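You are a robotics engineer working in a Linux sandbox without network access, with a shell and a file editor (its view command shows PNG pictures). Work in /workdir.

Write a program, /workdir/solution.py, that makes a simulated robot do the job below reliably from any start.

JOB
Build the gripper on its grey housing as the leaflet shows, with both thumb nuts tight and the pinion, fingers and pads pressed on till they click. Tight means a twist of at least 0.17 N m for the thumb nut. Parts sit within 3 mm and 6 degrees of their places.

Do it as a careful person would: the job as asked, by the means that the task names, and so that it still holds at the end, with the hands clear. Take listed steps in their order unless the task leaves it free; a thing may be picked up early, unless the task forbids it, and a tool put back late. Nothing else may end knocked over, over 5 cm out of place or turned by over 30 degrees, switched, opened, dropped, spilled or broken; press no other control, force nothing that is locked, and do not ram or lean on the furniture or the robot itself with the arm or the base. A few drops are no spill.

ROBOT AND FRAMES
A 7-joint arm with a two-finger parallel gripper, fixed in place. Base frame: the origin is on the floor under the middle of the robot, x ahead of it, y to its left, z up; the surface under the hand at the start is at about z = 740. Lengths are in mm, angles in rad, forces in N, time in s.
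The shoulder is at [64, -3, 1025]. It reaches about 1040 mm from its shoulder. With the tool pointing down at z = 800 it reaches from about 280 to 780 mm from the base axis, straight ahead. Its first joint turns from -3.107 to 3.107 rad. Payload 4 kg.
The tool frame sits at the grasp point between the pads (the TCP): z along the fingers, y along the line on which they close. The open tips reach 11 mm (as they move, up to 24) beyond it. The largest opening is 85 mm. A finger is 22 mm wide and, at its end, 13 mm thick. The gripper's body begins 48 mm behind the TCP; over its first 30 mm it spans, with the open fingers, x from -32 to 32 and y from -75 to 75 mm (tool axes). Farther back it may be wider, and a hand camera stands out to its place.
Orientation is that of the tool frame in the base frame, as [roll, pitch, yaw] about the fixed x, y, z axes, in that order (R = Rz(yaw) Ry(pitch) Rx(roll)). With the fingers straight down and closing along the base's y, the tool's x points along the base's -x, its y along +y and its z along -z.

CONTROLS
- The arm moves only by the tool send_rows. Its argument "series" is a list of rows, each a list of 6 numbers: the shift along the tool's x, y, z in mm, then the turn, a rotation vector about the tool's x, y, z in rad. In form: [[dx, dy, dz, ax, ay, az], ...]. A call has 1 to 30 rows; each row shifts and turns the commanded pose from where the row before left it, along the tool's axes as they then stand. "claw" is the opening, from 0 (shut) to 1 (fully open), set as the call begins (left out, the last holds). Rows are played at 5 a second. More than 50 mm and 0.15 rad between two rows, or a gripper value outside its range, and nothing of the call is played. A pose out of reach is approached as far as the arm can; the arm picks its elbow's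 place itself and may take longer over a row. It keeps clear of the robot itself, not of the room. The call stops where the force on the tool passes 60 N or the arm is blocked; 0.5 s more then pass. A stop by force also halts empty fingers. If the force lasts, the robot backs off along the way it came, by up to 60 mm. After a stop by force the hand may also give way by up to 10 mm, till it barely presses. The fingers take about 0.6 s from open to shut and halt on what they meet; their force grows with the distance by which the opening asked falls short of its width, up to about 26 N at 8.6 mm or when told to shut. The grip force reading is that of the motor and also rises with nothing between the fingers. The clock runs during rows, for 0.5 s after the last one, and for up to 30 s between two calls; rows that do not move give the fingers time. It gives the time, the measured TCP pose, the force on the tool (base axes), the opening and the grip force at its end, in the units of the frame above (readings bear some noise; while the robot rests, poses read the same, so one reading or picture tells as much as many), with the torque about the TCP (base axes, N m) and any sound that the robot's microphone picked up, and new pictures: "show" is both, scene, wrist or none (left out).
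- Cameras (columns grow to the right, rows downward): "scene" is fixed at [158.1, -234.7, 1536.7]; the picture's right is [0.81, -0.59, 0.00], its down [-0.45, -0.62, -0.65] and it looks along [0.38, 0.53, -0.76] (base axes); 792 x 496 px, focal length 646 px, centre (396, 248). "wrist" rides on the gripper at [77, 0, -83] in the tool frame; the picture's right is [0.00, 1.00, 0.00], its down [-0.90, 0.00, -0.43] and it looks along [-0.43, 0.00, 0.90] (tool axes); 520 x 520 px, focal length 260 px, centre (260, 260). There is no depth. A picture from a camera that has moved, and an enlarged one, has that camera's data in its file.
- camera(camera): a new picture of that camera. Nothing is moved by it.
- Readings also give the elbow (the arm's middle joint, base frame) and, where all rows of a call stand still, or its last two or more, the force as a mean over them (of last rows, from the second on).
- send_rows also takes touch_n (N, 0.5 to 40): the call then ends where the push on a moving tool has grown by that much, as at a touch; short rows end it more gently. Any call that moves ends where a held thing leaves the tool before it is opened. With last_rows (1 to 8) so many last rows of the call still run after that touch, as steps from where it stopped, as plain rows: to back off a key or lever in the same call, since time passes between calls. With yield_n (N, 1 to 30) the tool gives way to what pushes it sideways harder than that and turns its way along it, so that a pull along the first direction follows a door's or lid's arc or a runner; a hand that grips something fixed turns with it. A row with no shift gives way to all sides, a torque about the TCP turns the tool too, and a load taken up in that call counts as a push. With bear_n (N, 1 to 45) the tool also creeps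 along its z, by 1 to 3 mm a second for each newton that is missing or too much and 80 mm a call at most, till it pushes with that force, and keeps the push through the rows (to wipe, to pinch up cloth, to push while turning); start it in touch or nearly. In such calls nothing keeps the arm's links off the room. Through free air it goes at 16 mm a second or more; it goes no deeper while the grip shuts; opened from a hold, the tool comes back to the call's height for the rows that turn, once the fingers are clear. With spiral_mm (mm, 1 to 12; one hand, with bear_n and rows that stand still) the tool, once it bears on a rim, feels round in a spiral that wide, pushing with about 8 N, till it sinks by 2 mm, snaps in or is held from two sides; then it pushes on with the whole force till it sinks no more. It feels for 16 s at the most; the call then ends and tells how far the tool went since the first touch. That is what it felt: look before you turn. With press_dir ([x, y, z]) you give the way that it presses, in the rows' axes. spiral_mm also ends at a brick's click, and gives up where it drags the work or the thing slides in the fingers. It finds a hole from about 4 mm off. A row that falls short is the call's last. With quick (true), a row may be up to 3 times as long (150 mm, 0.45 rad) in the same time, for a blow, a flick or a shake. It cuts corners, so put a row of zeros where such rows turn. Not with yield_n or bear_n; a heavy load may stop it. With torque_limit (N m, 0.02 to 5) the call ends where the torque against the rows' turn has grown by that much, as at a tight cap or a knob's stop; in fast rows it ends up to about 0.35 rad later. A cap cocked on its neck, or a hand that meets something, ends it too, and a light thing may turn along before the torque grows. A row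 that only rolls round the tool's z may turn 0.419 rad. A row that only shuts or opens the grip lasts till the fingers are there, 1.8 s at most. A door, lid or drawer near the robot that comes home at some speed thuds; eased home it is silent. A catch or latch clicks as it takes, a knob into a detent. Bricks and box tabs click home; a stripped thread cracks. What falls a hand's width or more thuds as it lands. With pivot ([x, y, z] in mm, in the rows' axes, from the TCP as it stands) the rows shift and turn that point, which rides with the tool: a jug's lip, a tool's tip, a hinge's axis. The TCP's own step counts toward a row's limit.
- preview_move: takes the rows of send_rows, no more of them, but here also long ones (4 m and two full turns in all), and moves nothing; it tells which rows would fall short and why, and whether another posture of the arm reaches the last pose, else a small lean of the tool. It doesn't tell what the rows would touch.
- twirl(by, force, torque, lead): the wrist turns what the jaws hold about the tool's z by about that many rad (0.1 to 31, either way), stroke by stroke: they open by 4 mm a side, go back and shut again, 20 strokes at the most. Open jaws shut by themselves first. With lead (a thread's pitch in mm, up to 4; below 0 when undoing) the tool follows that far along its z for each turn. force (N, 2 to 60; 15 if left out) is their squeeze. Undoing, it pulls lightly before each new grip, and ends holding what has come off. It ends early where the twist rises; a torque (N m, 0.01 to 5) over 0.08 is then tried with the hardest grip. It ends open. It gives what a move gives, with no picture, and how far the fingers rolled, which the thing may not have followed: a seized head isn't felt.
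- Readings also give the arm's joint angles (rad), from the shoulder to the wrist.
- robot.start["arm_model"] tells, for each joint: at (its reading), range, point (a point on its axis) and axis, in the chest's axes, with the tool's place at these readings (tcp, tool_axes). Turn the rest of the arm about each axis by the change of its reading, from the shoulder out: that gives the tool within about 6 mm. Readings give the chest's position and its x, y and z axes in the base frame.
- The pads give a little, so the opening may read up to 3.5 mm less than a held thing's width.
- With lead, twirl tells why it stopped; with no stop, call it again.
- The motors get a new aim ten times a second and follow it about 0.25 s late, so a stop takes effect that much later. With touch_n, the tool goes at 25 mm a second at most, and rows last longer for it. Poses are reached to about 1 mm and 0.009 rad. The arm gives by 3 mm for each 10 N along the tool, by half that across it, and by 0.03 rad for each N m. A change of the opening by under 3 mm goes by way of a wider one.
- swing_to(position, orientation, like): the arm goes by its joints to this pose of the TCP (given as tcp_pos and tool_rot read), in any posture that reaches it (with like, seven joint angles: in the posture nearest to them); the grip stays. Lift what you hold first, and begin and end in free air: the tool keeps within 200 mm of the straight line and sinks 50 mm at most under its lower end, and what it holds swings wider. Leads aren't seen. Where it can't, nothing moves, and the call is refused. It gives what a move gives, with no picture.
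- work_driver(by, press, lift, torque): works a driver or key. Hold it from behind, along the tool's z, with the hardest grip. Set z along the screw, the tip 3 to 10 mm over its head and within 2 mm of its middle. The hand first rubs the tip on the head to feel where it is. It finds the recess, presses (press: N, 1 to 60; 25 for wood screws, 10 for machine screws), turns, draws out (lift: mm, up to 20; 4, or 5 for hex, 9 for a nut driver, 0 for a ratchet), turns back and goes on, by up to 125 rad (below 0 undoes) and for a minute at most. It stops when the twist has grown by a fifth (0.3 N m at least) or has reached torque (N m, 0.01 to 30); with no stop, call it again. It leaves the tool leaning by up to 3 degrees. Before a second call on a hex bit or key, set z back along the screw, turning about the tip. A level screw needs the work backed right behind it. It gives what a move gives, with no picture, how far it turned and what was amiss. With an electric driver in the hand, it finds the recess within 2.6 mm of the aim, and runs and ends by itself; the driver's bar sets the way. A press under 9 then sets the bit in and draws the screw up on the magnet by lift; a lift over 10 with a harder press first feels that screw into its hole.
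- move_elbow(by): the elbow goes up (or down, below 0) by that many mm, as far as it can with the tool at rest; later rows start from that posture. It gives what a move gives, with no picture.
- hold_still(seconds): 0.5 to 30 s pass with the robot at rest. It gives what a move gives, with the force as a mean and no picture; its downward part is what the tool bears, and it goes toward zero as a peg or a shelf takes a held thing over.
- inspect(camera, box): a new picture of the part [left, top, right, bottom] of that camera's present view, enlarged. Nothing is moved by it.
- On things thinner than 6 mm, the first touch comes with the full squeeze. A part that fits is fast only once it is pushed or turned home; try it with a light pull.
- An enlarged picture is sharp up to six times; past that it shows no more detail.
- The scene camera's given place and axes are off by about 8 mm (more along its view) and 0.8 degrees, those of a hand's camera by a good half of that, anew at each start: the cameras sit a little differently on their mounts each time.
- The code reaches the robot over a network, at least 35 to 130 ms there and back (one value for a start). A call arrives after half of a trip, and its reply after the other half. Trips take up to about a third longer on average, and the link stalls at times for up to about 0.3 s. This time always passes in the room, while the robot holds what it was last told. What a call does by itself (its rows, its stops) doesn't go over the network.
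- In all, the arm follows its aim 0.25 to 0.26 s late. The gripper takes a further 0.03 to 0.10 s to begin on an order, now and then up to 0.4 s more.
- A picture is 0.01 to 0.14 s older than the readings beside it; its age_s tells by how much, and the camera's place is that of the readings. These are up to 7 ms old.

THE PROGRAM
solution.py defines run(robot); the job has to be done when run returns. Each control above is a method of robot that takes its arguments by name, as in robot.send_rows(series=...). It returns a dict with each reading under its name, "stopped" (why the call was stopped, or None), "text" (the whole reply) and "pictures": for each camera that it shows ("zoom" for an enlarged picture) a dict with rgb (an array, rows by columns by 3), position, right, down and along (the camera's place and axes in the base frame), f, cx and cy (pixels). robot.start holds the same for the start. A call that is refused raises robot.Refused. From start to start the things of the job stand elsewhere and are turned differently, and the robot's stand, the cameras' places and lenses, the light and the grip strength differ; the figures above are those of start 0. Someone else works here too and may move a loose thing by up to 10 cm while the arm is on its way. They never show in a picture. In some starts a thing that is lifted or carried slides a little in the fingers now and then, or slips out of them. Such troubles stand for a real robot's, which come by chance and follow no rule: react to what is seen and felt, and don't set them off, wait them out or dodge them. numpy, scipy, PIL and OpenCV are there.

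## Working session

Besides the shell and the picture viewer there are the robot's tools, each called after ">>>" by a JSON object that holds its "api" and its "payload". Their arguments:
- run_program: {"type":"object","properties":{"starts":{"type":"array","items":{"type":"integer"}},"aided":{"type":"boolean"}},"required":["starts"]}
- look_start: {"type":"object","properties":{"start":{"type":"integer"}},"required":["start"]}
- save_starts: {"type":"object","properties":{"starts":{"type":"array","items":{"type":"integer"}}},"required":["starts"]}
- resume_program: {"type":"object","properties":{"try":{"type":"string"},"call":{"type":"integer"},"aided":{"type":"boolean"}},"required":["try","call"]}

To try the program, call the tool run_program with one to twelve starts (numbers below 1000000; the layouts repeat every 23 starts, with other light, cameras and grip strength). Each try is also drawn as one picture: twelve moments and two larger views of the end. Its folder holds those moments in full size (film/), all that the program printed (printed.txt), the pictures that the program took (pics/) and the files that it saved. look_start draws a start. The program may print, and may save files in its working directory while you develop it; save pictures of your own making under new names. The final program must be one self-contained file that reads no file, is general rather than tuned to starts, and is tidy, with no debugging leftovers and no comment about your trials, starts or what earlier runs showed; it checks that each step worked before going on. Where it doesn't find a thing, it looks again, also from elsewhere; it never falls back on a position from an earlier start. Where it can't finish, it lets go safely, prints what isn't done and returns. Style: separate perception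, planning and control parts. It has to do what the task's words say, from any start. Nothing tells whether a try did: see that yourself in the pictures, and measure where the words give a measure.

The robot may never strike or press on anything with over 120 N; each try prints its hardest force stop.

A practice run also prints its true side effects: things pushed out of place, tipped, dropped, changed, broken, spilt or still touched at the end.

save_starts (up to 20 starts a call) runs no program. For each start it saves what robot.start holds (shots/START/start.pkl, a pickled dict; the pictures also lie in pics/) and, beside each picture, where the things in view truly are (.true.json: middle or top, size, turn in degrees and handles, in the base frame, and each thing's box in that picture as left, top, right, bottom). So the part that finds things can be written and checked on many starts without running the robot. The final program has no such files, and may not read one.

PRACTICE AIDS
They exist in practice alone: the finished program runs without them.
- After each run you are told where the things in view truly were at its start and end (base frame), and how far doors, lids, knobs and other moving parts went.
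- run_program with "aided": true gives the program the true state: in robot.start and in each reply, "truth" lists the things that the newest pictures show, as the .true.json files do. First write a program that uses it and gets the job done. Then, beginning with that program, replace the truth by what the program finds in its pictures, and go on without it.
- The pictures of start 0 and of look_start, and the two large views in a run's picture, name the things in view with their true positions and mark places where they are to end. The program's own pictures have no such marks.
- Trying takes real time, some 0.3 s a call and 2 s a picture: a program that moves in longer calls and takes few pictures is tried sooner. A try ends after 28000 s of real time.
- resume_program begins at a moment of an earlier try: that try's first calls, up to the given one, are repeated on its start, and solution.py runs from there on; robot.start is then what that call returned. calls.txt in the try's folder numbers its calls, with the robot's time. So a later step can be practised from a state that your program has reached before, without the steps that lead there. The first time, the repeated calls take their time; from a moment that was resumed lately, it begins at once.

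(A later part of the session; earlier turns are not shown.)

View /workdir/runs/019_start3/film.png

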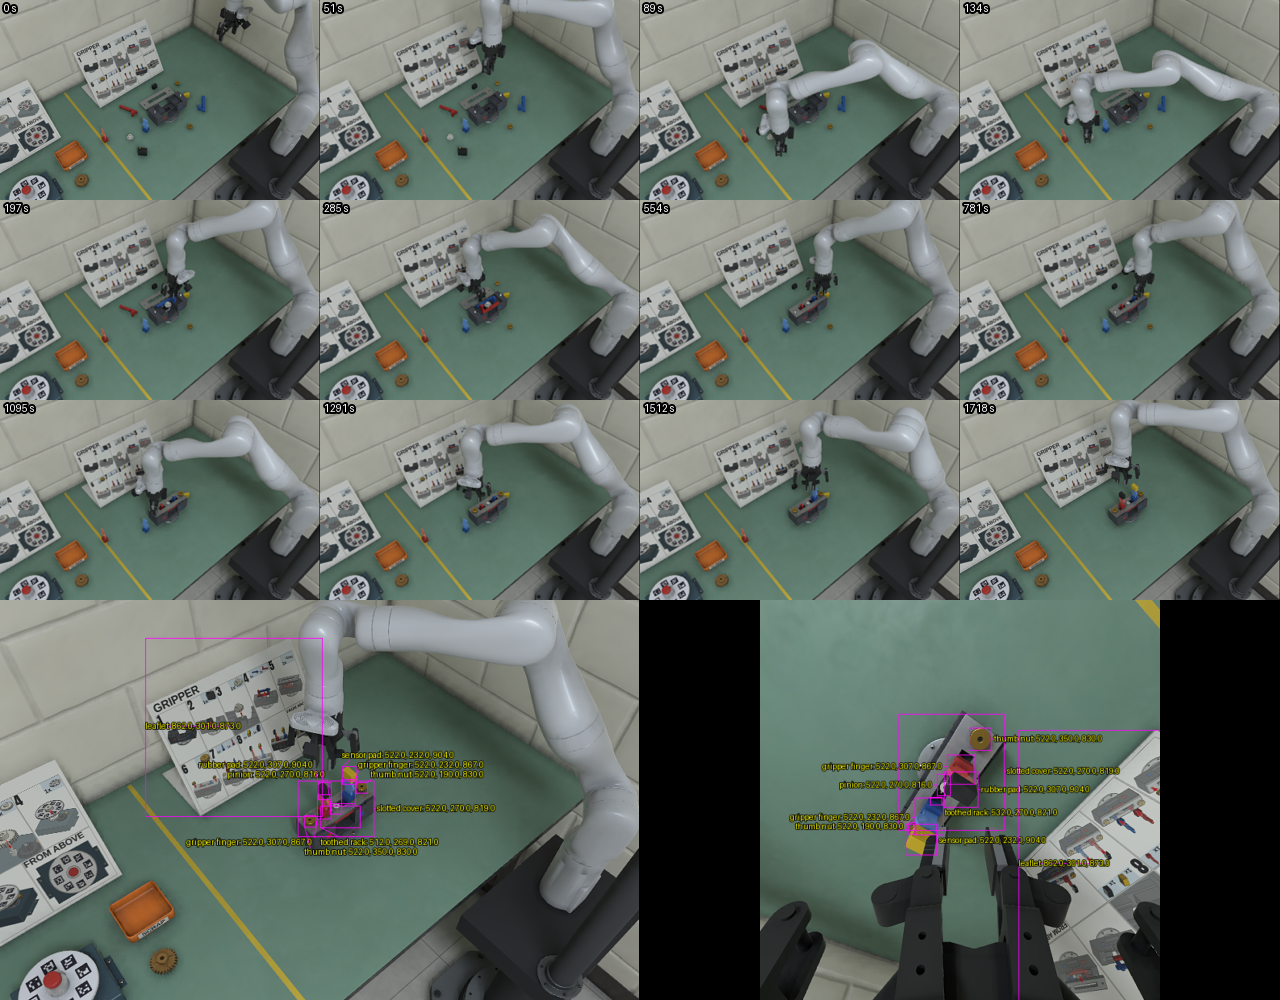

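```bash
cd /workdir; ls; ls src dev; wc -l src/*; cat dev/build.sh; cat src/10_geometry.py src/15_kit.py
```

```text
__pycache__
dev
pics
runs
shots
solution.py
src
start0
dev:
H.pkl
a1.py
a2.py
base0.py
build.sh
col.py
dbg.py
dims.py
dimstate.pkl
e1.py
e2.py
e3.py
e4.py
e5.py
e6.py
e7.py
e8.py
e9.py
fitdims.py
last.sh
lib.py
log.sh
mk.sh
mont.py
old
ortho.py
s17.py
spy.py
survey0.pkl
t1.py
th.py
tn.py
tp.py
tp2.py
tplan.py
tri.py

src:
10_geometry.py
15_kit.py
20_view.py
30_find.py
35_scene.py
38_plan.py
40_arm.py
50_job.py
  249 src/10_geometry.py
  197 src/15_kit.py
  231 src/20_view.py
  141 src/30_find.py
  181 src/35_scene.py
  321 src/38_plan.py
  108 src/40_arm.py
  330 src/50_job.py
 1758 total
#!/bin/bash
# build.sh        -> final file;  build.sh dev [extra.py] -> with logging
cd /workdir
if [ "$1" = dev ]; then cat src/*.py dev/spy.py ${2:+dev/$2} > solution.py; else cat src/*.py > solution.py; fi
python3 -m py_compile solution.py && python3 -m pyflakes solution.py 2>/dev/null; wc -l solution.py
"""Builds the rack-and-pinion gripper on its housing, in the order of the leaflet.

Geometry and the kit's models come first, then perception, planning and control.
"""

import functools
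import itertools
import re
from collections import namedtuple

import cv2
import numpy as np
from scipy.ndimage import distance_transform_edt
from scipy.optimize import least_squares
from scipy.spatial import ConvexHull
from scipy.spatial.transform import Rotation

# ----------------------------------------------------------------------------
# Geometry: poses are 4x4 matrices, lengths in mm, angles in rad
# ----------------------------------------------------------------------------

X, Y, Z = np.eye(3)
LEVEL = X + Y
DOWN = np.diag([-1.0, 1.0, -1.0])


def pose(p=(0, 0, 0), R=None):
    T = np.eye(4)
    T[:3, 3] = p
    if R is not None:
        T[:3, :3] = R
    return T


def turn(vector):
    return Rotation.from_rotvec(vector).as_matrix()


def turn_vector(R):
    return Rotation.from_matrix(R[:3, :3]).as_rotvec()


def flat_pose(x, y, z, yaw=0.0):
    return pose((x, y, z), turn(Z * yaw))


def twist(v):
    """The pose of a shift v[:3] and a rotation vector v[3:]."""
    return pose(v[:3], turn(v[3:6]))


def inverse(T):
    return pose(-T[:3, :3].T @ T[:3, 3], T[:3, :3].T)


def apply(T, points):
    return np.asarray(points, float) @ T[:3, :3].T + T[:3, 3]


def shifted(T, d):
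    return pose(T[:3, 3] + d, T[:3, :3])


def turned(T, vector, point):
    """The pose T after a rotation about a point."""
    R = turn(vector)
    return pose(point - R @ point, R) @ T


def yaw_of(T):
    return np.arctan2(T[1, 0], T[0, 0])


def tilt_of(T):
    return np.arccos(np.clip(T[2, 2], -1, 1))


def wrap(angle, period=2 * np.pi):
    return (angle + period / 2) % period - period / 2


def unit(v):
    return v / np.maximum(np.linalg.norm(v, axis=-1, keepdims=True), 1e-12)


def angle_between(a, b):
    return np.arccos(np.clip(unit(a) @ unit(b), -1, 1))


class Solid:
    """A convex prism: an anticlockwise outline drawn out from z0 to z1, with eased edges."""

    def __init__(self, outline, z0, z1, bevel=0.0, frame=None):
        self.outline, self.z = np.array(outline, float), (z0, z1)
        self.bevel = bevel
        self.frame = np.eye(4) if frame is None else frame
        side = unit(np.roll(self.outline, -1, 0) - self.outline)
        self.sides = np.c_[side[:, 1], -side[:, 0], np.zeros(len(side))]
        normals = np.vstack([self.sides, Z, -Z])
        offsets = np.r_[(self.sides[:, :2] * self.outline).sum(1), z1, -z0]
        self.normals = normals @ self.frame[:3, :3].T
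        self.offsets = offsets + self.normals @ self.frame[:3, 3]
        self.corners = apply(self.frame, [(*c, z) for z in self.z for c in self.outline])
        self.volume = cv2.contourArea(self.outline.astype(np.float32)) * (z1 - z0)

    def surface(self, spacing):
        """Points all over the surface."""
        def spread(a, b):
            return np.linspace(a, b, int(np.linalg.norm(b - a) / spacing) + 2)

        ends = zip(self.outline, np.roll(self.outline, -1, 0))
        rim = np.vstack([spread(a, b)[:-1] for a, b in ends])
        grid = np.array(list(itertools.product(*map(spread, rim.min(0), rim.max(0)))))
        cap = grid[((grid[:, None] - self.outline) * self.sides[:, :2]).sum(2).max(1) < -0.1]
        return apply(self.frame, [(*p, z) for z in spread(*self.z) for p in rim]
                     + [(*p, z) for z in self.z for p in cap])

    def edges(self, eye, step):
        """Points on the edges, with the edge's direction and the normals of its two faces."""
        out = []
        for i, a in enumerate(self.outline):
            b, n = self.outline[(i + 1) % len(self.outline)], self.sides[i]
            out += [line((*a, self.z[1]), (*b, self.z[1]), step, n, Z),
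                    line((*a, self.z[0]), (*b, self.z[0]), step, n, -Z),
                    line((*a, self.z[0]), (*a, self.z[1]), step, n, self.sides[i - 1])]
        return np.vstack(out)

    def hit(self, eye, rays):
        """Where the rays enter the solid (inf if they miss it), and the normal there."""
        slope = rays @ self.normals.T
        room = self.offsets - self.normals @ eye
        t = room / np.where(np.abs(slope) < 1e-9, 1e-9, slope)
        entry = np.where(slope <= -1e-9, t, -np.inf)
        near, far = entry.max(1), np.where(slope > -1e-9, t, np.inf).min(1)
        return np.where((near < far) & (near > 0), near, np.inf), self.normals[entry.argmax(1)]


class Cylinder(Solid):
    def __init__(self, x, y, radius, z0, z1, bevel=0.0, frame=None):
        a = np.linspace(0, 2 * np.pi, 24, endpoint=False)
        outline = np.c_[x + radius * np.cos(a), y + radius * np.sin(a)]
        super().__init__(outline, z0, z1, bevel, frame)
        self.centre, self.radius = np.array([x, y, 0.0]), radius

    def edges(self, eye, step):
        out = [ring(*self.centre[:2], self.z[1], self.radius, step, Z),
               ring(*self.centre[:2], self.z[0], self.radius, step, -Z)]
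        d = (apply(inverse(self.frame), eye) - self.centre)[:2]
        if np.hypot(*d) > 1.5 * self.radius:
            for sign in (1, -1):
                a = np.arctan2(d[1], d[0]) + sign * np.arccos(self.radius / np.hypot(*d))
                n = np.array([np.cos(a), np.sin(a), 0])
                foot = self.centre + self.radius * n
                out.append(line(foot + Z * self.z[0], foot + Z * self.z[1], step, n, n))
        return np.vstack(out)


def box(x0, x1, y0, y1, z0, z1, bevel=0.0):
    (x0, x1), (y0, y1) = sorted((x0, x1)), sorted((y0, y1))
    return Solid([(x0, y0), (x1, y0), (x1, y1), (x0, y1)], z0, z1, bevel)


def line(a, b, step, n1=Z, n2=Z):
    a, b = np.array(a, float), np.array(b, float)
    count = max(1, int(np.linalg.norm(b - a) / step))
    points = a + (np.arange(count)[:, None] + 0.5) / count * (b - a)
    return np.hstack([points, np.tile(np.r_[unit(b - a), n1, n2], (count, 1))])


def ring(x, y, z, radius, step, face=Z):
    a = np.linspace(0, 2 * np.pi, max(12, int(6.3 * radius / step)), endpoint=False)
    n = np.c_[np.cos(a), np.sin(a), 0 * a]
    return np.hstack([n * radius + (x, y, z), np.cross(Z, n), n, np.tile(face, (len(a), 1))])


def cast(solids, eye, rays):
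    """Distance to the first solid along each ray, its normal there and its index."""
    depth, normal = np.full(len(rays), np.inf), np.zeros((len(rays), 3))
    which = np.full(len(rays), -1)
    for i, solid in enumerate(solids):
        t, n = solid.hit(eye, rays)
        nearer = t < depth - 1e-3
        depth[nearer], normal[nearer], which[nearer] = t[nearer], n[nearer], i
    return depth, normal, which


class Shape:
    """A part's model: solids, and marks (rims of holes, borders of labels) on their faces."""

    def __init__(self, solids, marks=(), step=1.5, hidden=()):
        self.solids, self.step = list(solids), step
        self.marks, self.hidden = list(marks), list(hidden)
        self.bulk = self.solids + self.hidden
        self.corners = np.vstack([s.corners for s in self.bulk])
        self.low, self.high = self.corners.min(0), self.corners.max(0)
        self.middle = (self.low + self.high) / 2
        self.radius = np.linalg.norm(self.corners - self.middle, axis=1).max()
        self.mass_centre = np.average([s.corners.mean(0) for s in self.bulk], axis=0,
                                      weights=[s.volume for s in self.bulk])

    def gap(self, T, points, limit):
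        """The least distance, up to `limit`, from the points to the shape at pose T."""
        local = apply(inverse(T), points)
        local = local[(np.abs(local - self.middle) < self.high - self.middle + limit).all(1)]
        if not len(local):
            return limit
        return min(limit, *((local @ s.normals.T - s.offsets).max(1).min() for s in self.bulk))

    def set_down(self, R):
        """The pose, turned by R, in which the shape touches z = 0, its middle over the origin."""
        return pose(-(R @ self.middle) * LEVEL - Z * (self.corners @ R[2]).min(), R)

    def stable_sides(self):
        """The directions that can point down while the shape lies still."""
        planes = np.unique(ConvexHull(self.corners).equations.round(6), axis=0)
        heights = -(planes[:, :3] @ self.mass_centre + planes[:, 3])
        feet = self.mass_centre + heights[:, None] * planes[:, :3]
        return planes[(feet @ planes[:, :3].T + planes[:, 3]).max(1) < 1e-3, :3]

    def edges(self, eye):
        """All edge points, sharp and as the eye sees the eased edge, with their directions."""
        parts = []
        for s in self.solids:
            e = s.edges(eye, self.step).reshape(-1, 4, 3) @ s.frame[:3, :3].T
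            e[:, 0] += s.frame[:3, 3]
            eased = (e[:, 3] @ s.frame[:3, 2] > -0.5) | (s.z[0] <= 0)
            parts.append(np.c_[e.reshape(-1, 12), s.bevel * eased, np.zeros(len(e))])
        parts += [np.c_[m, np.zeros(len(m)), np.ones(len(m))] for m in self.marks]
        e = np.vstack(parts)
        sharp, along, n1, n2, bevel = e[:, :3], e[:, 3:6], e[:, 6:9], e[:, 9:12], e[:, 12:13]
        ray = unit(sharp - eye)
        across = unit(np.cross(along, ray))
        across *= np.where(((n1 + n2) * across).sum(1) < 0, -1, 1)[:, None]
        facing = np.sort([-(n1 * ray).sum(1), -(n2 * ray).sum(1)], axis=0)
        crease = facing[0] > 0.25
        grazed = (facing[0] < -0.5) & (np.abs(facing[1]) < 0.15) & (e[:, 13] == 0)
        inner = sharp - bevel * (n1 + n2) / (1 + (n1 * n2).sum(1, keepdims=True))
        eased = inner + bevel * np.where(crease[:, None], unit(n1 + n2), across)
        return sharp[~grazed], eased[~grazed], along[~grazed], across[~grazed], e[~grazed, 13] > 0

    def visible(self, eye, sharp, across, is_mark):
        """Which edge points show as a step in the picture, and which of them as the outline."""
        dist = np.linalg.norm(sharp - eye, axis=1)
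        d1, n1, w1 = cast(self.bulk, eye, unit(sharp + 0.25 * across - eye))
        d2, n2, w2 = cast(self.bulk, eye, unit(sharp - 0.25 * across - eye))
        d1, d2 = np.minimum(d1, 1e6), np.minimum(d2, 1e6)
        here = np.abs(np.minimum(d1, d2) - dist) < 1.5
        differs = ((n1 * n2).sum(1) < 0.8) | (np.abs(d1 - d2) > 2.0)
        return here & (differs | is_mark), np.maximum(d1, d2) >= 1e6


# ----------------------------------------------------------------------------
# The kit. The housing's frame lies on the bench under the servo's shaft, with x towards the
# blue mark and both marks on the -y face. Each part's frame lies in its underside.
# ----------------------------------------------------------------------------

BENCH_Z = 740.0
CHANNEL_Z, DECK_Z, STUD_X, POST_X = 63.8, 74.3, 80.0, 38.0
TOOTH_ANGLE, PITCH_RADIUS, THREAD_PITCH = np.pi / 7, 14.0, 1.0


def frame_marks(centre, u, v, step):
    corners = [np.array(centre) + a * u + b * v for a, b in ((1, 1), (1, -1), (-1, -1), (-1, 1))]
    return [line(corners[i - 1], corners[i], step) for i in range(4)]


def housing_shape():
    solids = [box(-94.1, 94.1, -35, 35, 16.4, 25.2, 0.8),
              box(10.6, 31.2, -10.5, 10.5, 25.2, 39.7), box(-33, -30.9, -10.5, 10.5, 25.2, 39.7)]
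    marks = []
    for k in (1, -1):
        solids += [box(k * 66.1, k * 94.1, -35, 35, 25.2, DECK_Z, 0.8),
                   box(k * 31.2, k * 66.1, -35, 35, 25.2, CHANNEL_Z, 0.8),
                   box(-31.2, 31.2, k * 10.5, k * 15.1, 25.2, 39.7),
                   Cylinder(k * STUD_X, 0, 2.95, DECK_Z, 89.1, 0.9)]
        for j in (1, -1):
            solids += [box(k * 31.2, k * 66.1, j * 29.05, j * 35, CHANNEL_Z, 72.2, 0.5),
                       box(k * 31.2, k * 66.1, j * 12.2, j * 15.9, CHANNEL_Z, 66.1, 0.3)]
        marks += frame_marks((k * 50.15, -35.1, 45.6), 8.1 * X, 8.1 * Z, 2.0)
    return Shape(solids, marks, 2.0, hidden=[Cylinder(0, 0, 56, 0, 5.2)])


HOUSING = housing_shape()


def servo_shape():
    return Shape([box(-19.88, 19.88, -9.88, 9.88, 0, 35.9, 0.8),
                  Cylinder(10, 0, 6.95, 35.9, 40.9, 0.3),
                  Cylinder(10, 0, 2.95, 40.9, 48.9, 1.3)], step=1.0)


def pinion_shape():
    tooth = [(11.3, -1.35), (14, -1.35), (16, -0.45), (16, 0.45), (14, 1.35), (11.3, 1.35)]
    solids = [Cylinder(0, 0, 8.05, 7.1, 18.1, 0.4), Cylinder(0, 0, 11.6, 0, 7.1)]
    solids += [Solid(tooth, 0, 7.1, 0, flat_pose(0, 0, 0, i * TOOTH_ANGLE)) for i in range(14)]
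    return Shape(solids, [ring(0, 0, z, 3.3, 1.0) for z in (0, 18.1)], 1.0)


def rack_shape():
    solids = [box(-6, 6, -7.5, 7.5, 0, 34, 0.8), box(-12.1, 88, -28.4, -16.4, 0, 9.8, 0.4),
              box(-6, 6, -16.4, -7.5, 3, 9.8, 0.3)]
    for x in 19.1 + 2 * np.pi * np.arange(11):
        tooth = [(x - 2.15, -16.4), (x + 2.15, -16.4), (x + 0.5, -11.8), (x - 0.5, -11.8)]
        solids.append(Solid(tooth, 2, 9.8))
    return Shape(solids, step=1.2)


def cover_shape():
    solids = [box(-94, 94, k * 9.55, k * 29, 0, 7.9, 0.15) for k in (1, -1)]
    solids += [box(k * 56.2, k * 94, -9.55, 9.55, 0, 7.9, 0.15) for k in (1, -1)]
    return Shape(solids, [ring(k * STUD_X, 0, 7.9, 3.8, 1.5) for k in (1, -1)], 2.0)


def nut_shape():
    return Shape([Cylinder(0, 0, 12.35, 2.4, 14, 0.5), Cylinder(0, 0, 8, 0, 2.4)],
                 [ring(0, 0, z, 3.25, 1.0) for z in (0, 14)], 1.0)


def finger_shape(half_width):
    sideways = pose(R=np.array([Y, Z, X]).T)
    return Shape([box(-11, 11, -12.5, 12.5, 0, 18.6, 0.8),
                  box(-3, 3, -half_width, half_width, 18.6, 86, 0.8),
                  Cylinder(0, 45.8, 17, -2.95, 2.95, 0.2, sideways)], step=1.2)


def pad_shape(half_width):
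    socket = frame_marks((0, 0, 0), 3.4 * X, (half_width + 0.4) * Y, 1.0)
    return Shape([box(-8.15, 8.15, -half_width - 4.55, half_width + 4.55, 0, 23.9, 0.8)],
                 socket, 1.0)


# Where jaws can hold a part: the point between them, the line on which they close, the width
# there, how far the fingertips go beyond the point, and a cost that ranks the grips.
Grip = namedtuple("Grip", "centre axis width depth cost")


def round_grips(z, width, depth, cost, count):
    return [Grip(z * Z, turn(Z * np.pi * i / count) @ X, width, depth, cost) for i in range(count)]


class Part:
    """A part, its place in the assembly, and what is known of it at present.

    seat: its pose in the housing's frame. entry: how far above the seat it meets its mate.
    turns: how many turns about z look alike. base: the part whose true place decides the seat,
    by where it has the point `mate`, along the axes `follows`.
    T: its pose as last known. sure: whether the last look found it there.
    placed: whether it was put on its mate. done: whether it was fastened and checked too.
    """

    def __init__(self, name, colour, shape, grips, seat, entry, turns=1, base=None,
                 fastening=None, reversible=False, mate=None, follows=LEVEL):
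        self.name, self.colour, self.shape, self.grips = name, colour, shape, grips
        self.seat, self.entry, self.turns, self.base = seat, entry, turns, base
        self.fastening, self.period = fastening, 2 * np.pi / turns
        self.mate, self.follows = seat[:3, 3] + entry * Z if mate is None else mate, follows
        self.points = np.vstack([s.surface(6.0) for s in shape.solids])
        self.rests = self._resting_poses(reversible)
        self.T, self.sure, self.placed, self.done = None, False, False, False

    def _resting_poses(self, reversible):
        """The distinct ways in which it can lie on the bench, the upright one first."""
        downs = [-Z]
        for down in sorted(self.shape.stable_sides(), key=lambda d: d[2]):
            alike = [turn(Z * self.period * i) @ down for i in range(self.turns)]
            alike += [-d for d in alike] * reversible
            if (np.array(alike) @ np.array(downs).T).max() < 0.98:
                downs.append(down)
        turns = [Rotation.align_vectors([-Z], [down])[0].as_matrix() for down in downs]
        return [self.shape.set_down(R) for R in turns]

    @property
    def place(self):
        return apply(self.T, self.shape.middle)

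    def alike(self, T):
        """The poses that look the same as T."""
        return [T @ flat_pose(0, 0, 0, self.period * i) for i in range(self.turns)]


def kit():
    """The parts in the order of the leaflet."""
    servo = Part("servo", "black", servo_shape(),
                 [Grip(22 * Z, Y, 19.8, 4, 0), Grip(18 * Z, X, 39.8, 6, 1)],
                 pose((-10, 0, 26)), 14)
    pinion = Part("pinion", "white", pinion_shape(),
                  round_grips(12.6, 16.1, 4, 0, 14) + round_grips(4.5, 32, 5, 3, 7),
                  pose((0, 0, 66.9)), 8, 14, servo, "click")
    racks, nuts, fingers, pads = [], [], [], []
    for k, colour, half_width, pad_name, pad_colour in ((1, "blue", 11, "sensor", "yellow"),
                                                        (-1, "red", 9, "rubber", "black")):
        post = flat_pose(k * POST_X, 0, CHANNEL_Z, np.pi * (k > 0))
        racks.append(Part(f"{colour} rack", colour, rack_shape(),
                          [Grip(22 * Z, X, 12, 8, 0), Grip(22 * Z, Y, 15, 8, 0.6)],
                          post, 9, 1, pinion, mate=k * PITCH_RADIUS * Y + DECK_Z * Z, follows=X))
        nuts.append(Part(f"thumb nut at the {colour} end", "yellow", nut_shape(),
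                         round_grips(7, 24.6, 4.5, 0, 24), pose((k * STUD_X, 0, 82.2)), 7, 24,
                         fastening="screw", reversible=True))
        fingers.append(Part(f"{colour} finger", colour, finger_shape(half_width),
                            [Grip(70 * Z, X, 6, 10, 0), Grip(75 * Z, Y, 2 * half_width, 10, 1.5),
                             Grip(10 * Z, X, 22, 5, 2), Grip(10 * Z, Y, 25, 5, 2)],
                            post @ pose(20.2 * Z), 14, 2, racks[-1], "click"))
        pads.append(Part(f"{pad_name} pad", pad_colour, pad_shape(half_width),
                         [Grip(12 * Z, X, 16.3, 7, 0), Grip(12 * Z, Y, 2 * half_width + 9, 7, 0.6)],
                         post @ pose(88.2 * Z), 18, 2, fingers[-1], "click"))
    across = [Grip(np.array([x, y, 4]), Y, width, 2.5, cost + abs(x) / 12)
              for x in (0, -15, 15, -30, 30, -42, 42)
              for y, width, cost in ((0, 58, 0), (-19.3, 19.5, 3), (19.3, 19.5, 3))]
    cover = Part("cover", "white", cover_shape(), across, pose(DECK_Z * Z), 24, 2, reversible=True)
    return [servo, pinion, *racks, cover, *nuts, *fingers, *pads]


# ----------------------------------------------------------------------------
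# The hand, in the tool frame
# ----------------------------------------------------------------------------

FULL_OPENING = 85.0


def tip_reach(opening):
    """How far the fingertips stand beyond the TCP: they swing on links 57.5 mm long."""
    return np.sqrt(57.5 ** 2 - (opening / 2 - 5.6) ** 2) - 33.0


@functools.lru_cache(None)
def hand_model(opening):
    """The shape of the hand at a whole number of mm of opening, and points all over it."""
    h, tip = opening / 2, tip_reach(opening)
    fingers, links = [], []
    for k in (1, -1):
        along_x = pose(R=np.array([k * Y, Z, k * X]).T)
        pad = [(h, tip), (h, tip - 38), (h + 14, tip - 38), (h + 13, tip)]
        knuckle = [(h + 0.5, tip - 36), (h + 0.5, tip - 50), (h + 31, tip - 58),
                   (h + 31, tip - 46), (h + 14, tip - 35)]
        inner = [(h + 1, tip - 42), (5, -78), (19, -86), (h + 14, tip - 50)]
        outer = [(63, -35), (55, -96), (68, -96), (75, -35)]
        palm = [(0, -48), (0, -105), (38, -105), (47, -80), (20, -48)]
        fingers.append(Solid(pad, -11, 11, frame=along_x))
        links += [Solid(outline, -half, half, frame=along_x)
                  for outline, half in ((knuckle, 14), (inner, 20), (outer, 14), (palm, 22))]
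    body = [box(-32, 32, -30, 30, -105, -68), Cylinder(0, 0, 41, -250, -100),
            box(64, 100, -14, 14, -120, -82), box(-56, -30, -17, 17, -122, -84),
            box(30, 80, -48, 48, -170, -140)]
    points = [s.surface(spacing) for solids, spacing in ((fingers, 5), (links, 10), (body, 22))
              for s in solids]
    return Shape(fingers + links + body), np.vstack(points)
```

```bash
cd /workdir; cat src/20_view.py src/30_find.py
```

```text
# ----------------------------------------------------------------------------
# Perception: pictures, and the fit of a model's edges to them
# ----------------------------------------------------------------------------

def stated_camera(picture):
    axes = np.array([picture["right"], picture["down"], picture["along"]], float).T
    return pose(picture["position"], Rotation.from_matrix(axes).as_matrix())


def in_sight(eye, points, screens):
    """Which of the points none of the (shape, pose) pairs hides from the eye."""
    rays, distance = unit(points - eye), np.linalg.norm(points - eye, axis=1)
    seen = np.ones(len(points), bool)
    for shape, T in screens:
        passing = np.linalg.norm(np.cross(apply(T, shape.middle) - eye, rays), axis=1)
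        if (passing < shape.radius).any():
            seen &= cast(shape.bulk, apply(inverse(T), eye), rays @ T[:3, :3])[0] > distance - 1
    return seen


class View:
    """A picture, its camera's pose, and the (shape, pose) pairs that may hide things in it."""

    def __init__(self, picture, camera, screens=()):
        self.rgb = np.asarray(picture["rgb"])
        self.camera, self.screens = camera, list(screens)
        self.f = float(picture["f"])
        self.centre = np.array([picture["cx"], picture["cy"]], float) - 0.5
        self.size = np.array(self.rgb.shape[1::-1])
        self.tone = cv2.GaussianBlur(np.sqrt(self.rgb.astype(np.float32) + 8) * 16, (0, 0), 0.9)

    @property
    def eye(self):
        return self.camera[:3, 3]

    def project(self, points, camera=None):
        q = apply(inverse(self.camera if camera is None else camera), points)
        return q[..., :2] / np.maximum(q[..., 2:], 1.0) * self.f + self.centre

    def rays(self, pixels):
        q = (np.asarray(pixels, float) - self.centre) / self.f
        return unit(np.concatenate([q, np.ones_like(q[..., :1])], -1) @ self.camera[:3, :3].T)

    def on_level(self, pixels, z):
        rays = self.rays(pixels)
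        return self.eye + rays * ((z - self.eye[2]) / np.minimum(rays[..., 2:], -1e-3))

    def inside(self, pixels, margin=0):
        return ((pixels >= margin) & (pixels <= self.size - 1 - margin)).all(-1)

    def sample(self, image, pixels):
        p = pixels.astype(np.float32)
        return cv2.remap(image, p[..., 0], p[..., 1], cv2.INTER_LINEAR,
                         borderMode=cv2.BORDER_REPLICATE)


class EdgeScan:
    """The picture's contrast across each visible edge of a model at a supposed pose."""

    def __init__(self, view, shape, T, reach, screens=()):
        self.view = view
        eye = apply(inverse(T), view.eye)
        sharp, eased, along, across, is_mark = shape.edges(eye)
        keep, outline = shape.visible(eye, sharp, across, is_mark)
        world, self.facing = apply(T, eased), keep.sum()
        keep &= in_sight(view.eye, world, view.screens + list(screens))
        pixels = view.project(world)
        tangent = view.project(apply(T, eased + 0.1 * along)) - pixels
        self.scale = view.f / np.linalg.norm(apply(T, shape.middle) - view.eye)
        keep &= view.inside(pixels, 3) & (np.linalg.norm(tangent, axis=1) > 0.03 * self.scale)
        self.index, self.points, self.pixels = np.flatnonzero(keep), eased[keep], pixels[keep]
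        self.outline = outline[keep]
        tangent = unit(tangent[keep])
        self.normal = np.c_[tangent[:, 1], -tangent[:, 0]]
        self.half = int(np.ceil(reach * self.scale)) + 2
        self.strength = np.zeros((len(self.points), 2 * self.half + 1), np.float32)
        if len(self.points):
            self._measure(tangent)

    def _measure(self, tangent):
        steps = np.arange(-self.half - 1, self.half + 2)[None, :, None]
        grid = self.pixels[:, None] + steps * self.normal[:, None]
        spread = np.clip(0.4 * self.scale, 1.0, 3.0)
        rows = [self.view.sample(self.view.tone, grid + k * spread * tangent[:, None])
                for k in (-1, 0, 1)]
        profile = sum(rows) / 3
        across = np.linalg.norm(profile[:, 2:] - profile[:, :-2], axis=2) / 2
        lengthwise = np.linalg.norm(rows[2] - rows[0], axis=2)[:, 1:-1] / (2 * spread)
        self.strength = np.maximum(across - lengthwise, 0)

    def offsets(self, T, camera=None):
        """How far each edge point moves across its edge (pixels) with the model at T."""
        moved = self.view.project(apply(T, self.points), camera) - self.pixels
        return (moved * self.normal).sum(1)

    def score(self, moves, slope, blur):
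        """The mean edge evidence after each of the moves, which shift the edges by `slope`."""
        every = 1 + len(self.points) // 500
        evidence = (self.strength / (self.strength + 4))[::every]
        evidence = cv2.GaussianBlur(evidence, (0, 1), max(0.5, blur * self.scale))
        offsets = moves.astype(np.float32) @ slope[::every].T.astype(np.float32)
        columns = np.clip(offsets + (self.half + 0.5), 0, 2 * self.half).astype(np.int32)
        return evidence[np.arange(len(evidence)), columns].mean(-1)

    def match(self, expected, width):
        """For each point, the offset of the best edge near the expected one, and its weight."""
        s = self.strength
        left, mid, right = s[:, :-2], s[:, 1:-1], s[:, 2:]
        place = np.arange(1, s.shape[1] - 1) - self.half \
            + 0.5 * (left - right) / np.minimum(left - 2 * mid + right, -1e-6)
        sigma = max(1.0, width * self.scale)
        worth = mid * ((mid >= left) & (mid > right) & (mid > 1.2))
        worth = worth * np.exp(-0.5 * np.minimum(((place - expected[:, None]) / sigma) ** 2, 99))
        rows, best = np.arange(len(s)), worth.argmax(1)
        found = worth[rows, best] > 0.2
        weight = np.where(found, mid[rows, best] / (mid[rows, best] + 4), 0)
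        return np.where(found, place[rows, best], expected), weight


class Fit:
    """A fitted pose and how well the pictures bear it out.

    shown: the share of the edges facing the cameras that nothing hides. share, outline_share:
    the shares of those edges, and of the outline among them, that were found in their places.
    """

    def __init__(self, T, scans):
        self.T = T
        hits, outline = [], []
        for scan in scans:
            offset, weight = scan.match(scan.offsets(T), 0.3)
            close = np.abs(offset - scan.offsets(T)) < max(0.35 * scan.scale, 0.9)
            hits.append(close & (weight > 0.3))
            outline.append(scan.outline)
        hits, outline = np.concatenate(hits), np.concatenate(outline)
        self.shown = len(hits) / max(1, sum(scan.facing for scan in scans))
        self.merit = hits.sum() - 0.7 * (~hits).sum()
        self.share = hits.mean() if len(hits) else 0.0
        self.outline_share = hits[outline].mean() if outline.any() else 0.0


def robust_step(jacobian, misfit, weight, width, deviation, sigma):
    """One Gauss-Newton step on edge misfits (mm), drawn towards a prior."""
    weight = weight / (1 + (misfit / (0.5 * width)) ** 2)
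    prior = (0.6 / np.maximum(sigma, 1e-6)) ** 2
    normal = jacobian.T @ (jacobian * weight[:, None]) + np.diag(prior)
    return np.linalg.solve(normal, jacobian.T @ (weight * misfit) - prior * deviation)


def fit_pose(views, shape, T, search, sigma, axes=None, screens=(), pivot=None):
    """Fit a model's edges near pose T.

    The six freedoms are shifts along and turns about `axes`, at the point `pivot`. Each is
    first searched over +-search on a grid, then refined under a prior of spread sigma.
    """
    frame = pose(apply(T, shape.middle) if pivot is None else pivot, axes)
    arm = np.linalg.norm(apply(T, shape.corners) - frame[:3, 3], axis=1).max()
    lever = np.array([1, 1, 1, arm, arm, arm])

    def at(v):
        return frame @ twist(v) @ inverse(frame) @ T

    def scan_at(v, reach):
        scans = [EdgeScan(view, shape, at(v), reach, screens) for view in views]
        scans = [s for s in scans if len(s.points)]
        slopes = [np.array([s.offsets(at(v + d)) for d in np.diag(0.01 / lever)]).T * lever / 0.01
                  for s in scans]
        return scans, slopes

    v, span = np.zeros(6), np.array(search, float) * lever
    while span.max() > 0:
        step = max(0.6, span.max() / 8)
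        scans, slopes = scan_at(v, np.linalg.norm(span) + step)
        if not scans:
            break
        ticks = [np.arange(-np.rint(s / step), np.rint(s / step) + 1) * step for s in span]
        grid = np.array(list(itertools.product(*ticks))) / lever
        score = sum(len(s.points) * s.score(grid, j, 0.5 * step) for s, j in zip(scans, slopes))
        v = v + grid[(score - 0.02 * np.abs(grid * lever).sum(1)).argmax()]
        span = np.minimum(span, 1.5 * step) * (step > 0.6)
    for width in (0.8, 0.5, 0.35, 0.3):
        scans, slopes = scan_at(v, 3 * width)
        if not scans:
            return None
        origin = v
        for _ in range(2):
            misfit, weight = [], []
            for s, j in zip(scans, slopes):
                offset, w = s.match(j @ (v - origin), width)
                misfit.append((offset - j @ (v - origin)) / s.scale)
                weight.append(w)
            jacobian = np.vstack([j / s.scale for s, j in zip(scans, slopes)])
            v = v + robust_step(jacobian, np.concatenate(misfit), np.concatenate(weight), width,
                                v, np.array(sigma, float))
    return Fit(at(v), scans)


def calibrate(shots, mount, shape, T):
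    """The hand camera's mount and a level, fixed thing's pose, from (view, tool pose) pairs."""
    seen = []
    for view, tool in shots:
        view.camera = tool @ mount
        rough = fit_pose([view], shape, T, (12, 12, 12, 0, 0, 0), (20, 20, 20, 0.02, 0.02, 0.05))
        seen.append(inverse(view.camera) @ rough.T)

    def unpack(v):
        return mount @ twist(v[:6]), shifted(T, v[6:9]) @ flat_pose(0, 0, 0, v[9])

    def disagreement(v):
        m, t = unpack(v)
        gaps = [apply(tool @ m @ s, shape.corners[::9]) - apply(t, shape.corners[::9])
                for (_, tool), s in zip(shots, seen)]
        return np.r_[np.ravel(gaps), 0.2 * v[:3]]

    v = least_squares(disagreement, np.zeros(10), loss="soft_l1", f_scale=0.5).x
    nudge = np.array([1, 1, 1, 0.01, 0.01, 0.01, 1, 1, 1, 0.01]) * 0.01
    for width in (1.0, 0.6, 0.4, 0.3, 0.3):
        rows, scans = [], []
        m, t = unpack(v)
        for view, tool in shots:
            view.camera = tool @ m
            scan = EdgeScan(view, shape, t, 3 * width)
            offset, weight = scan.match(np.zeros(len(scan.points)), width)
            slope = [scan.offsets(t2, tool @ m2) for m2, t2 in map(unpack, v + np.diag(nudge))]
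            rows.append(np.c_[np.array(slope).T / nudge / scan.scale, offset / scan.scale, weight])
            scans.append(scan)
        rows = np.vstack(rows)
        v = v + robust_step(rows[:, :10], rows[:, 10], rows[:, 11], width, v, 2000 * nudge)
    return m, Fit(t, scans), [Fit(t, [scan]).share for scan in scans]


# ----------------------------------------------------------------------------
# Perception: finding things in wide pictures by their colour and silhouette
# ----------------------------------------------------------------------------

def ramp(value, low, high):
    return np.clip((value - low) / (high - low), 0, 1)


def paint(view, shape, T, mask, origin=(0, 0)):
    """Fill a shape's silhouette into a mask whose first pixel is `origin` of the view."""
    for solid in shape.bulk:
        corners = apply(T, solid.corners)
        if (apply(inverse(view.camera), corners)[:, 2] > 1).all():
            pixels = np.clip(view.project(corners) - origin, -3000, 3000)
            hull = cv2.convexHull(np.rint(pixels * 8).astype(np.int32))
            cv2.fillConvexPoly(mask, hull, 255, cv2.LINE_AA, 3)
    return mask


class ColourMaps:
    """How well each pixel of a wide view matches each colour, judged against the bench's own."""

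    def __init__(self, view, screens=()):
        self.view = view
        log = np.log(cv2.GaussianBlur(view.rgb.astype(np.float32), (0, 0), 0.7) + 6)
        tint = np.dstack([log[..., 0] - log[..., 1], log[..., 2] - log[..., 1], log.mean(2)])
        hidden = np.zeros(view.rgb.shape[:2], np.uint8)
        for shape, T in view.screens + list(screens):
            paint(view, shape, T, hidden)
        self.open = (cv2.dilate(hidden, np.ones((5, 5), np.uint8)) == 0).astype(np.float32)
        green = (tint[..., 0] + tint[..., 1] < -0.2) & (tint[..., :2].max(2) < 0.1) \
            & (tint[..., 1] > -0.6) & (view.rgb[..., 1] > 60)
        bench = np.median(tint[green] if green.any() else tint.reshape(-1, 3), axis=0)
        red, blue, light = np.moveaxis(tint - bench.astype(np.float32), 2, 0)
        dull = ramp(red, 0.55, 0.42) * ramp(blue, -0.16, -0.06) * ramp(blue - red, 0.3, 0.15)
        plain = dull * ramp(red + 0.5 * blue, 0.09, 0.17)
        dark = np.maximum(plain * ramp(light, -0.25, -0.45), dull * ramp(light, -0.55, -0.8))
        self.maps = {
            "bench": ramp(np.hypot(red + 0.5 * np.maximum(blue, 0), 0.7 * blue), 0.17, 0.09)
            * ramp(light, -1.0, -0.7),
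            "red": ramp(red, 0.38, 0.58) * ramp(blue + 0.3 * red, -0.15, 0.0),
            "blue": ramp(blue - red, 0.2, 0.38) * ramp(blue, 0.12, 0.22),
            "yellow": ramp(blue, -0.15, -0.32) * ramp(red, 0.05, 0.15),
            "black": cv2.morphologyEx(dark, cv2.MORPH_CLOSE, np.ones((7, 7), np.uint8)),
            "grey": plain * ramp(light, 0.1, -0.15),
            "white": plain * ramp(light, -0.8, -0.55)}

    def shows(self, points):
        """Which of the points lie in the picture and are not covered by a known thing."""
        pixels = self.view.project(points)
        return self.view.inside(pixels, 2) & (self.view.sample(self.open, pixels[None])[0] > 0.5)

    def seeds(self, colour, size, height, wanted, count):
        """The bench places under the most distinct patches of a colour and about that size."""
        view = self.view
        blur = 0.3 * size * view.f / (view.eye[2] - BENCH_Z) * abs(view.camera[2, 2])
        patch = self.maps[colour] * self.open
        peak = cv2.GaussianBlur(patch, (0, 0), blur) - cv2.GaussianBlur(patch, (0, 0), 2.5 * blur)
        window = np.ones((2 * int(blur) + 3,) * 2, np.uint8)
        rows, columns = np.nonzero((peak == cv2.dilate(peak, window)) & (peak > 0.05))
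        order = np.argsort(-peak[rows, columns])
        places = view.on_level(np.c_[columns, rows][order], BENCH_Z + height)
        return [p for p in places if wanted(p)][:count]

    def match(self, shape, colour, T, reach):
        """The best score of the shape's silhouette within `reach` mm of T, and the pose there."""
        view, middle = self.view, apply(T, shape.middle)
        distance = apply(inverse(view.camera), middle)[2]
        if distance < 1.5 * shape.radius:
            return 0.0, T
        scale = view.f / distance
        rim, slack = int(np.clip(4 * scale, 2, 6)), int(reach * scale) + 1
        pixels = view.project(apply(T, shape.corners))
        origin = np.floor(pixels.min(0)).astype(int) - rim - 2
        size = np.ceil(pixels.max(0)).astype(int) + rim + 3 - origin
        body = paint(view, shape, T, np.zeros(size[::-1], np.uint8), origin)
        body = ramp(body.astype(np.float32), 100, 255)
        halo = cv2.dilate(body, np.ones((2 * rim + 1,) * 2, np.uint8)) \
            - cv2.dilate(body, np.ones((3, 3), np.uint8))
        shift = np.c_[np.eye(2), slack - origin]
        seen, own, bench = (cv2.warpAffine(m, shift, tuple(map(int, size + 2 * slack)))
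                            for m in (self.open, self.maps[colour], self.maps["bench"]))

        def mean(values, over):
            total, area = (cv2.matchTemplate(m, over, cv2.TM_CCORR) for m in (values * seen, seen))
            return total / np.maximum(area, 0.6 * over.sum())

        score = mean(own, body) - mean(0.9 * own + 0.4 * (1 - bench), halo)
        row, column = np.unravel_index(score.argmax(), score.shape)
        place = view.on_level(view.project(middle) + (column - slack, row - slack), middle[2])
        return float(score[row, column]), shifted(T, place - middle)

    def spot(self, shape, colour, rest, period, wanted, count=8):
        """Likely (score, pose) pairs of a thing that lies on the bench in a resting pose."""
        yaws = np.linspace(0, period, int(period * min(shape.radius, 50) / 6) + 1, endpoint=False)
        size, height = np.median(shape.high - shape.low), apply(rest, shape.middle)[2]
        found = []
        for seed in self.seeds(colour, size, height, wanted, count):
            tries = [self.match(shape, colour, flat_pose(*seed[:2], BENCH_Z, yaw) @ rest,
                                shape.radius) for yaw in yaws]
            best = max(tries, key=lambda t: t[0])[1]
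            step, middle = Z * period / len(yaws), apply(best, shape.middle)
            tries = [self.match(shape, colour, turned(best, k * step, middle), 5)
                     for k in (0, -0.5, -0.25, 0.25, 0.5)]
            found.append(max(tries, key=lambda t: t[0]))
        return sorted(found, key=lambda t: -t[0])


class Terrain:
    """Where bare bench was seen. Any large patch of something else counts as a steep hill."""

    CELL, HALF, SLOPES, TOP = 5.0, 180, (8.0, 2.4), 290.0

    def __init__(self, H):
        ticks = np.arange(-self.HALF, self.HALF + 1) * self.CELL
        self.local = np.stack(np.meshgrid(ticks, ticks, [0.0], indexing="ij"), -1)[:, :, 0]
        self.frame = H
        self.bare = np.zeros(self.local.shape[:2], np.uint8)
        self.heights = np.full(self.bare.shape, self.TOP)

    def add(self, maps):
        pixels = maps.view.project(apply(self.frame, self.local))
        self.bare |= maps.view.inside(pixels) \
            & (maps.view.sample(maps.maps["bench"] * maps.open, pixels) > 0.5)
        round_housing = (np.abs(self.local[..., :2]) < (140, 110)).all(-1)
        ground = cv2.morphologyEx(self.bare | round_housing, cv2.MORPH_CLOSE,
                                  np.ones((21, 21), np.uint8))
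        rise = distance_transform_edt(ground == 0, sampling=self.CELL * np.array(self.SLOPES))
        self.heights = np.minimum(rise, self.TOP)

    def _cells(self, points):
        index = np.rint(apply(inverse(self.frame), points)[..., :2] / self.CELL).astype(int)
        return tuple(np.clip(index + self.HALF, 0, 2 * self.HALF).T)

    def height(self, points):
        return self.heights[self._cells(points)]

    def is_bare(self, points):
        return self.bare[self._cells(points)] > 0
```

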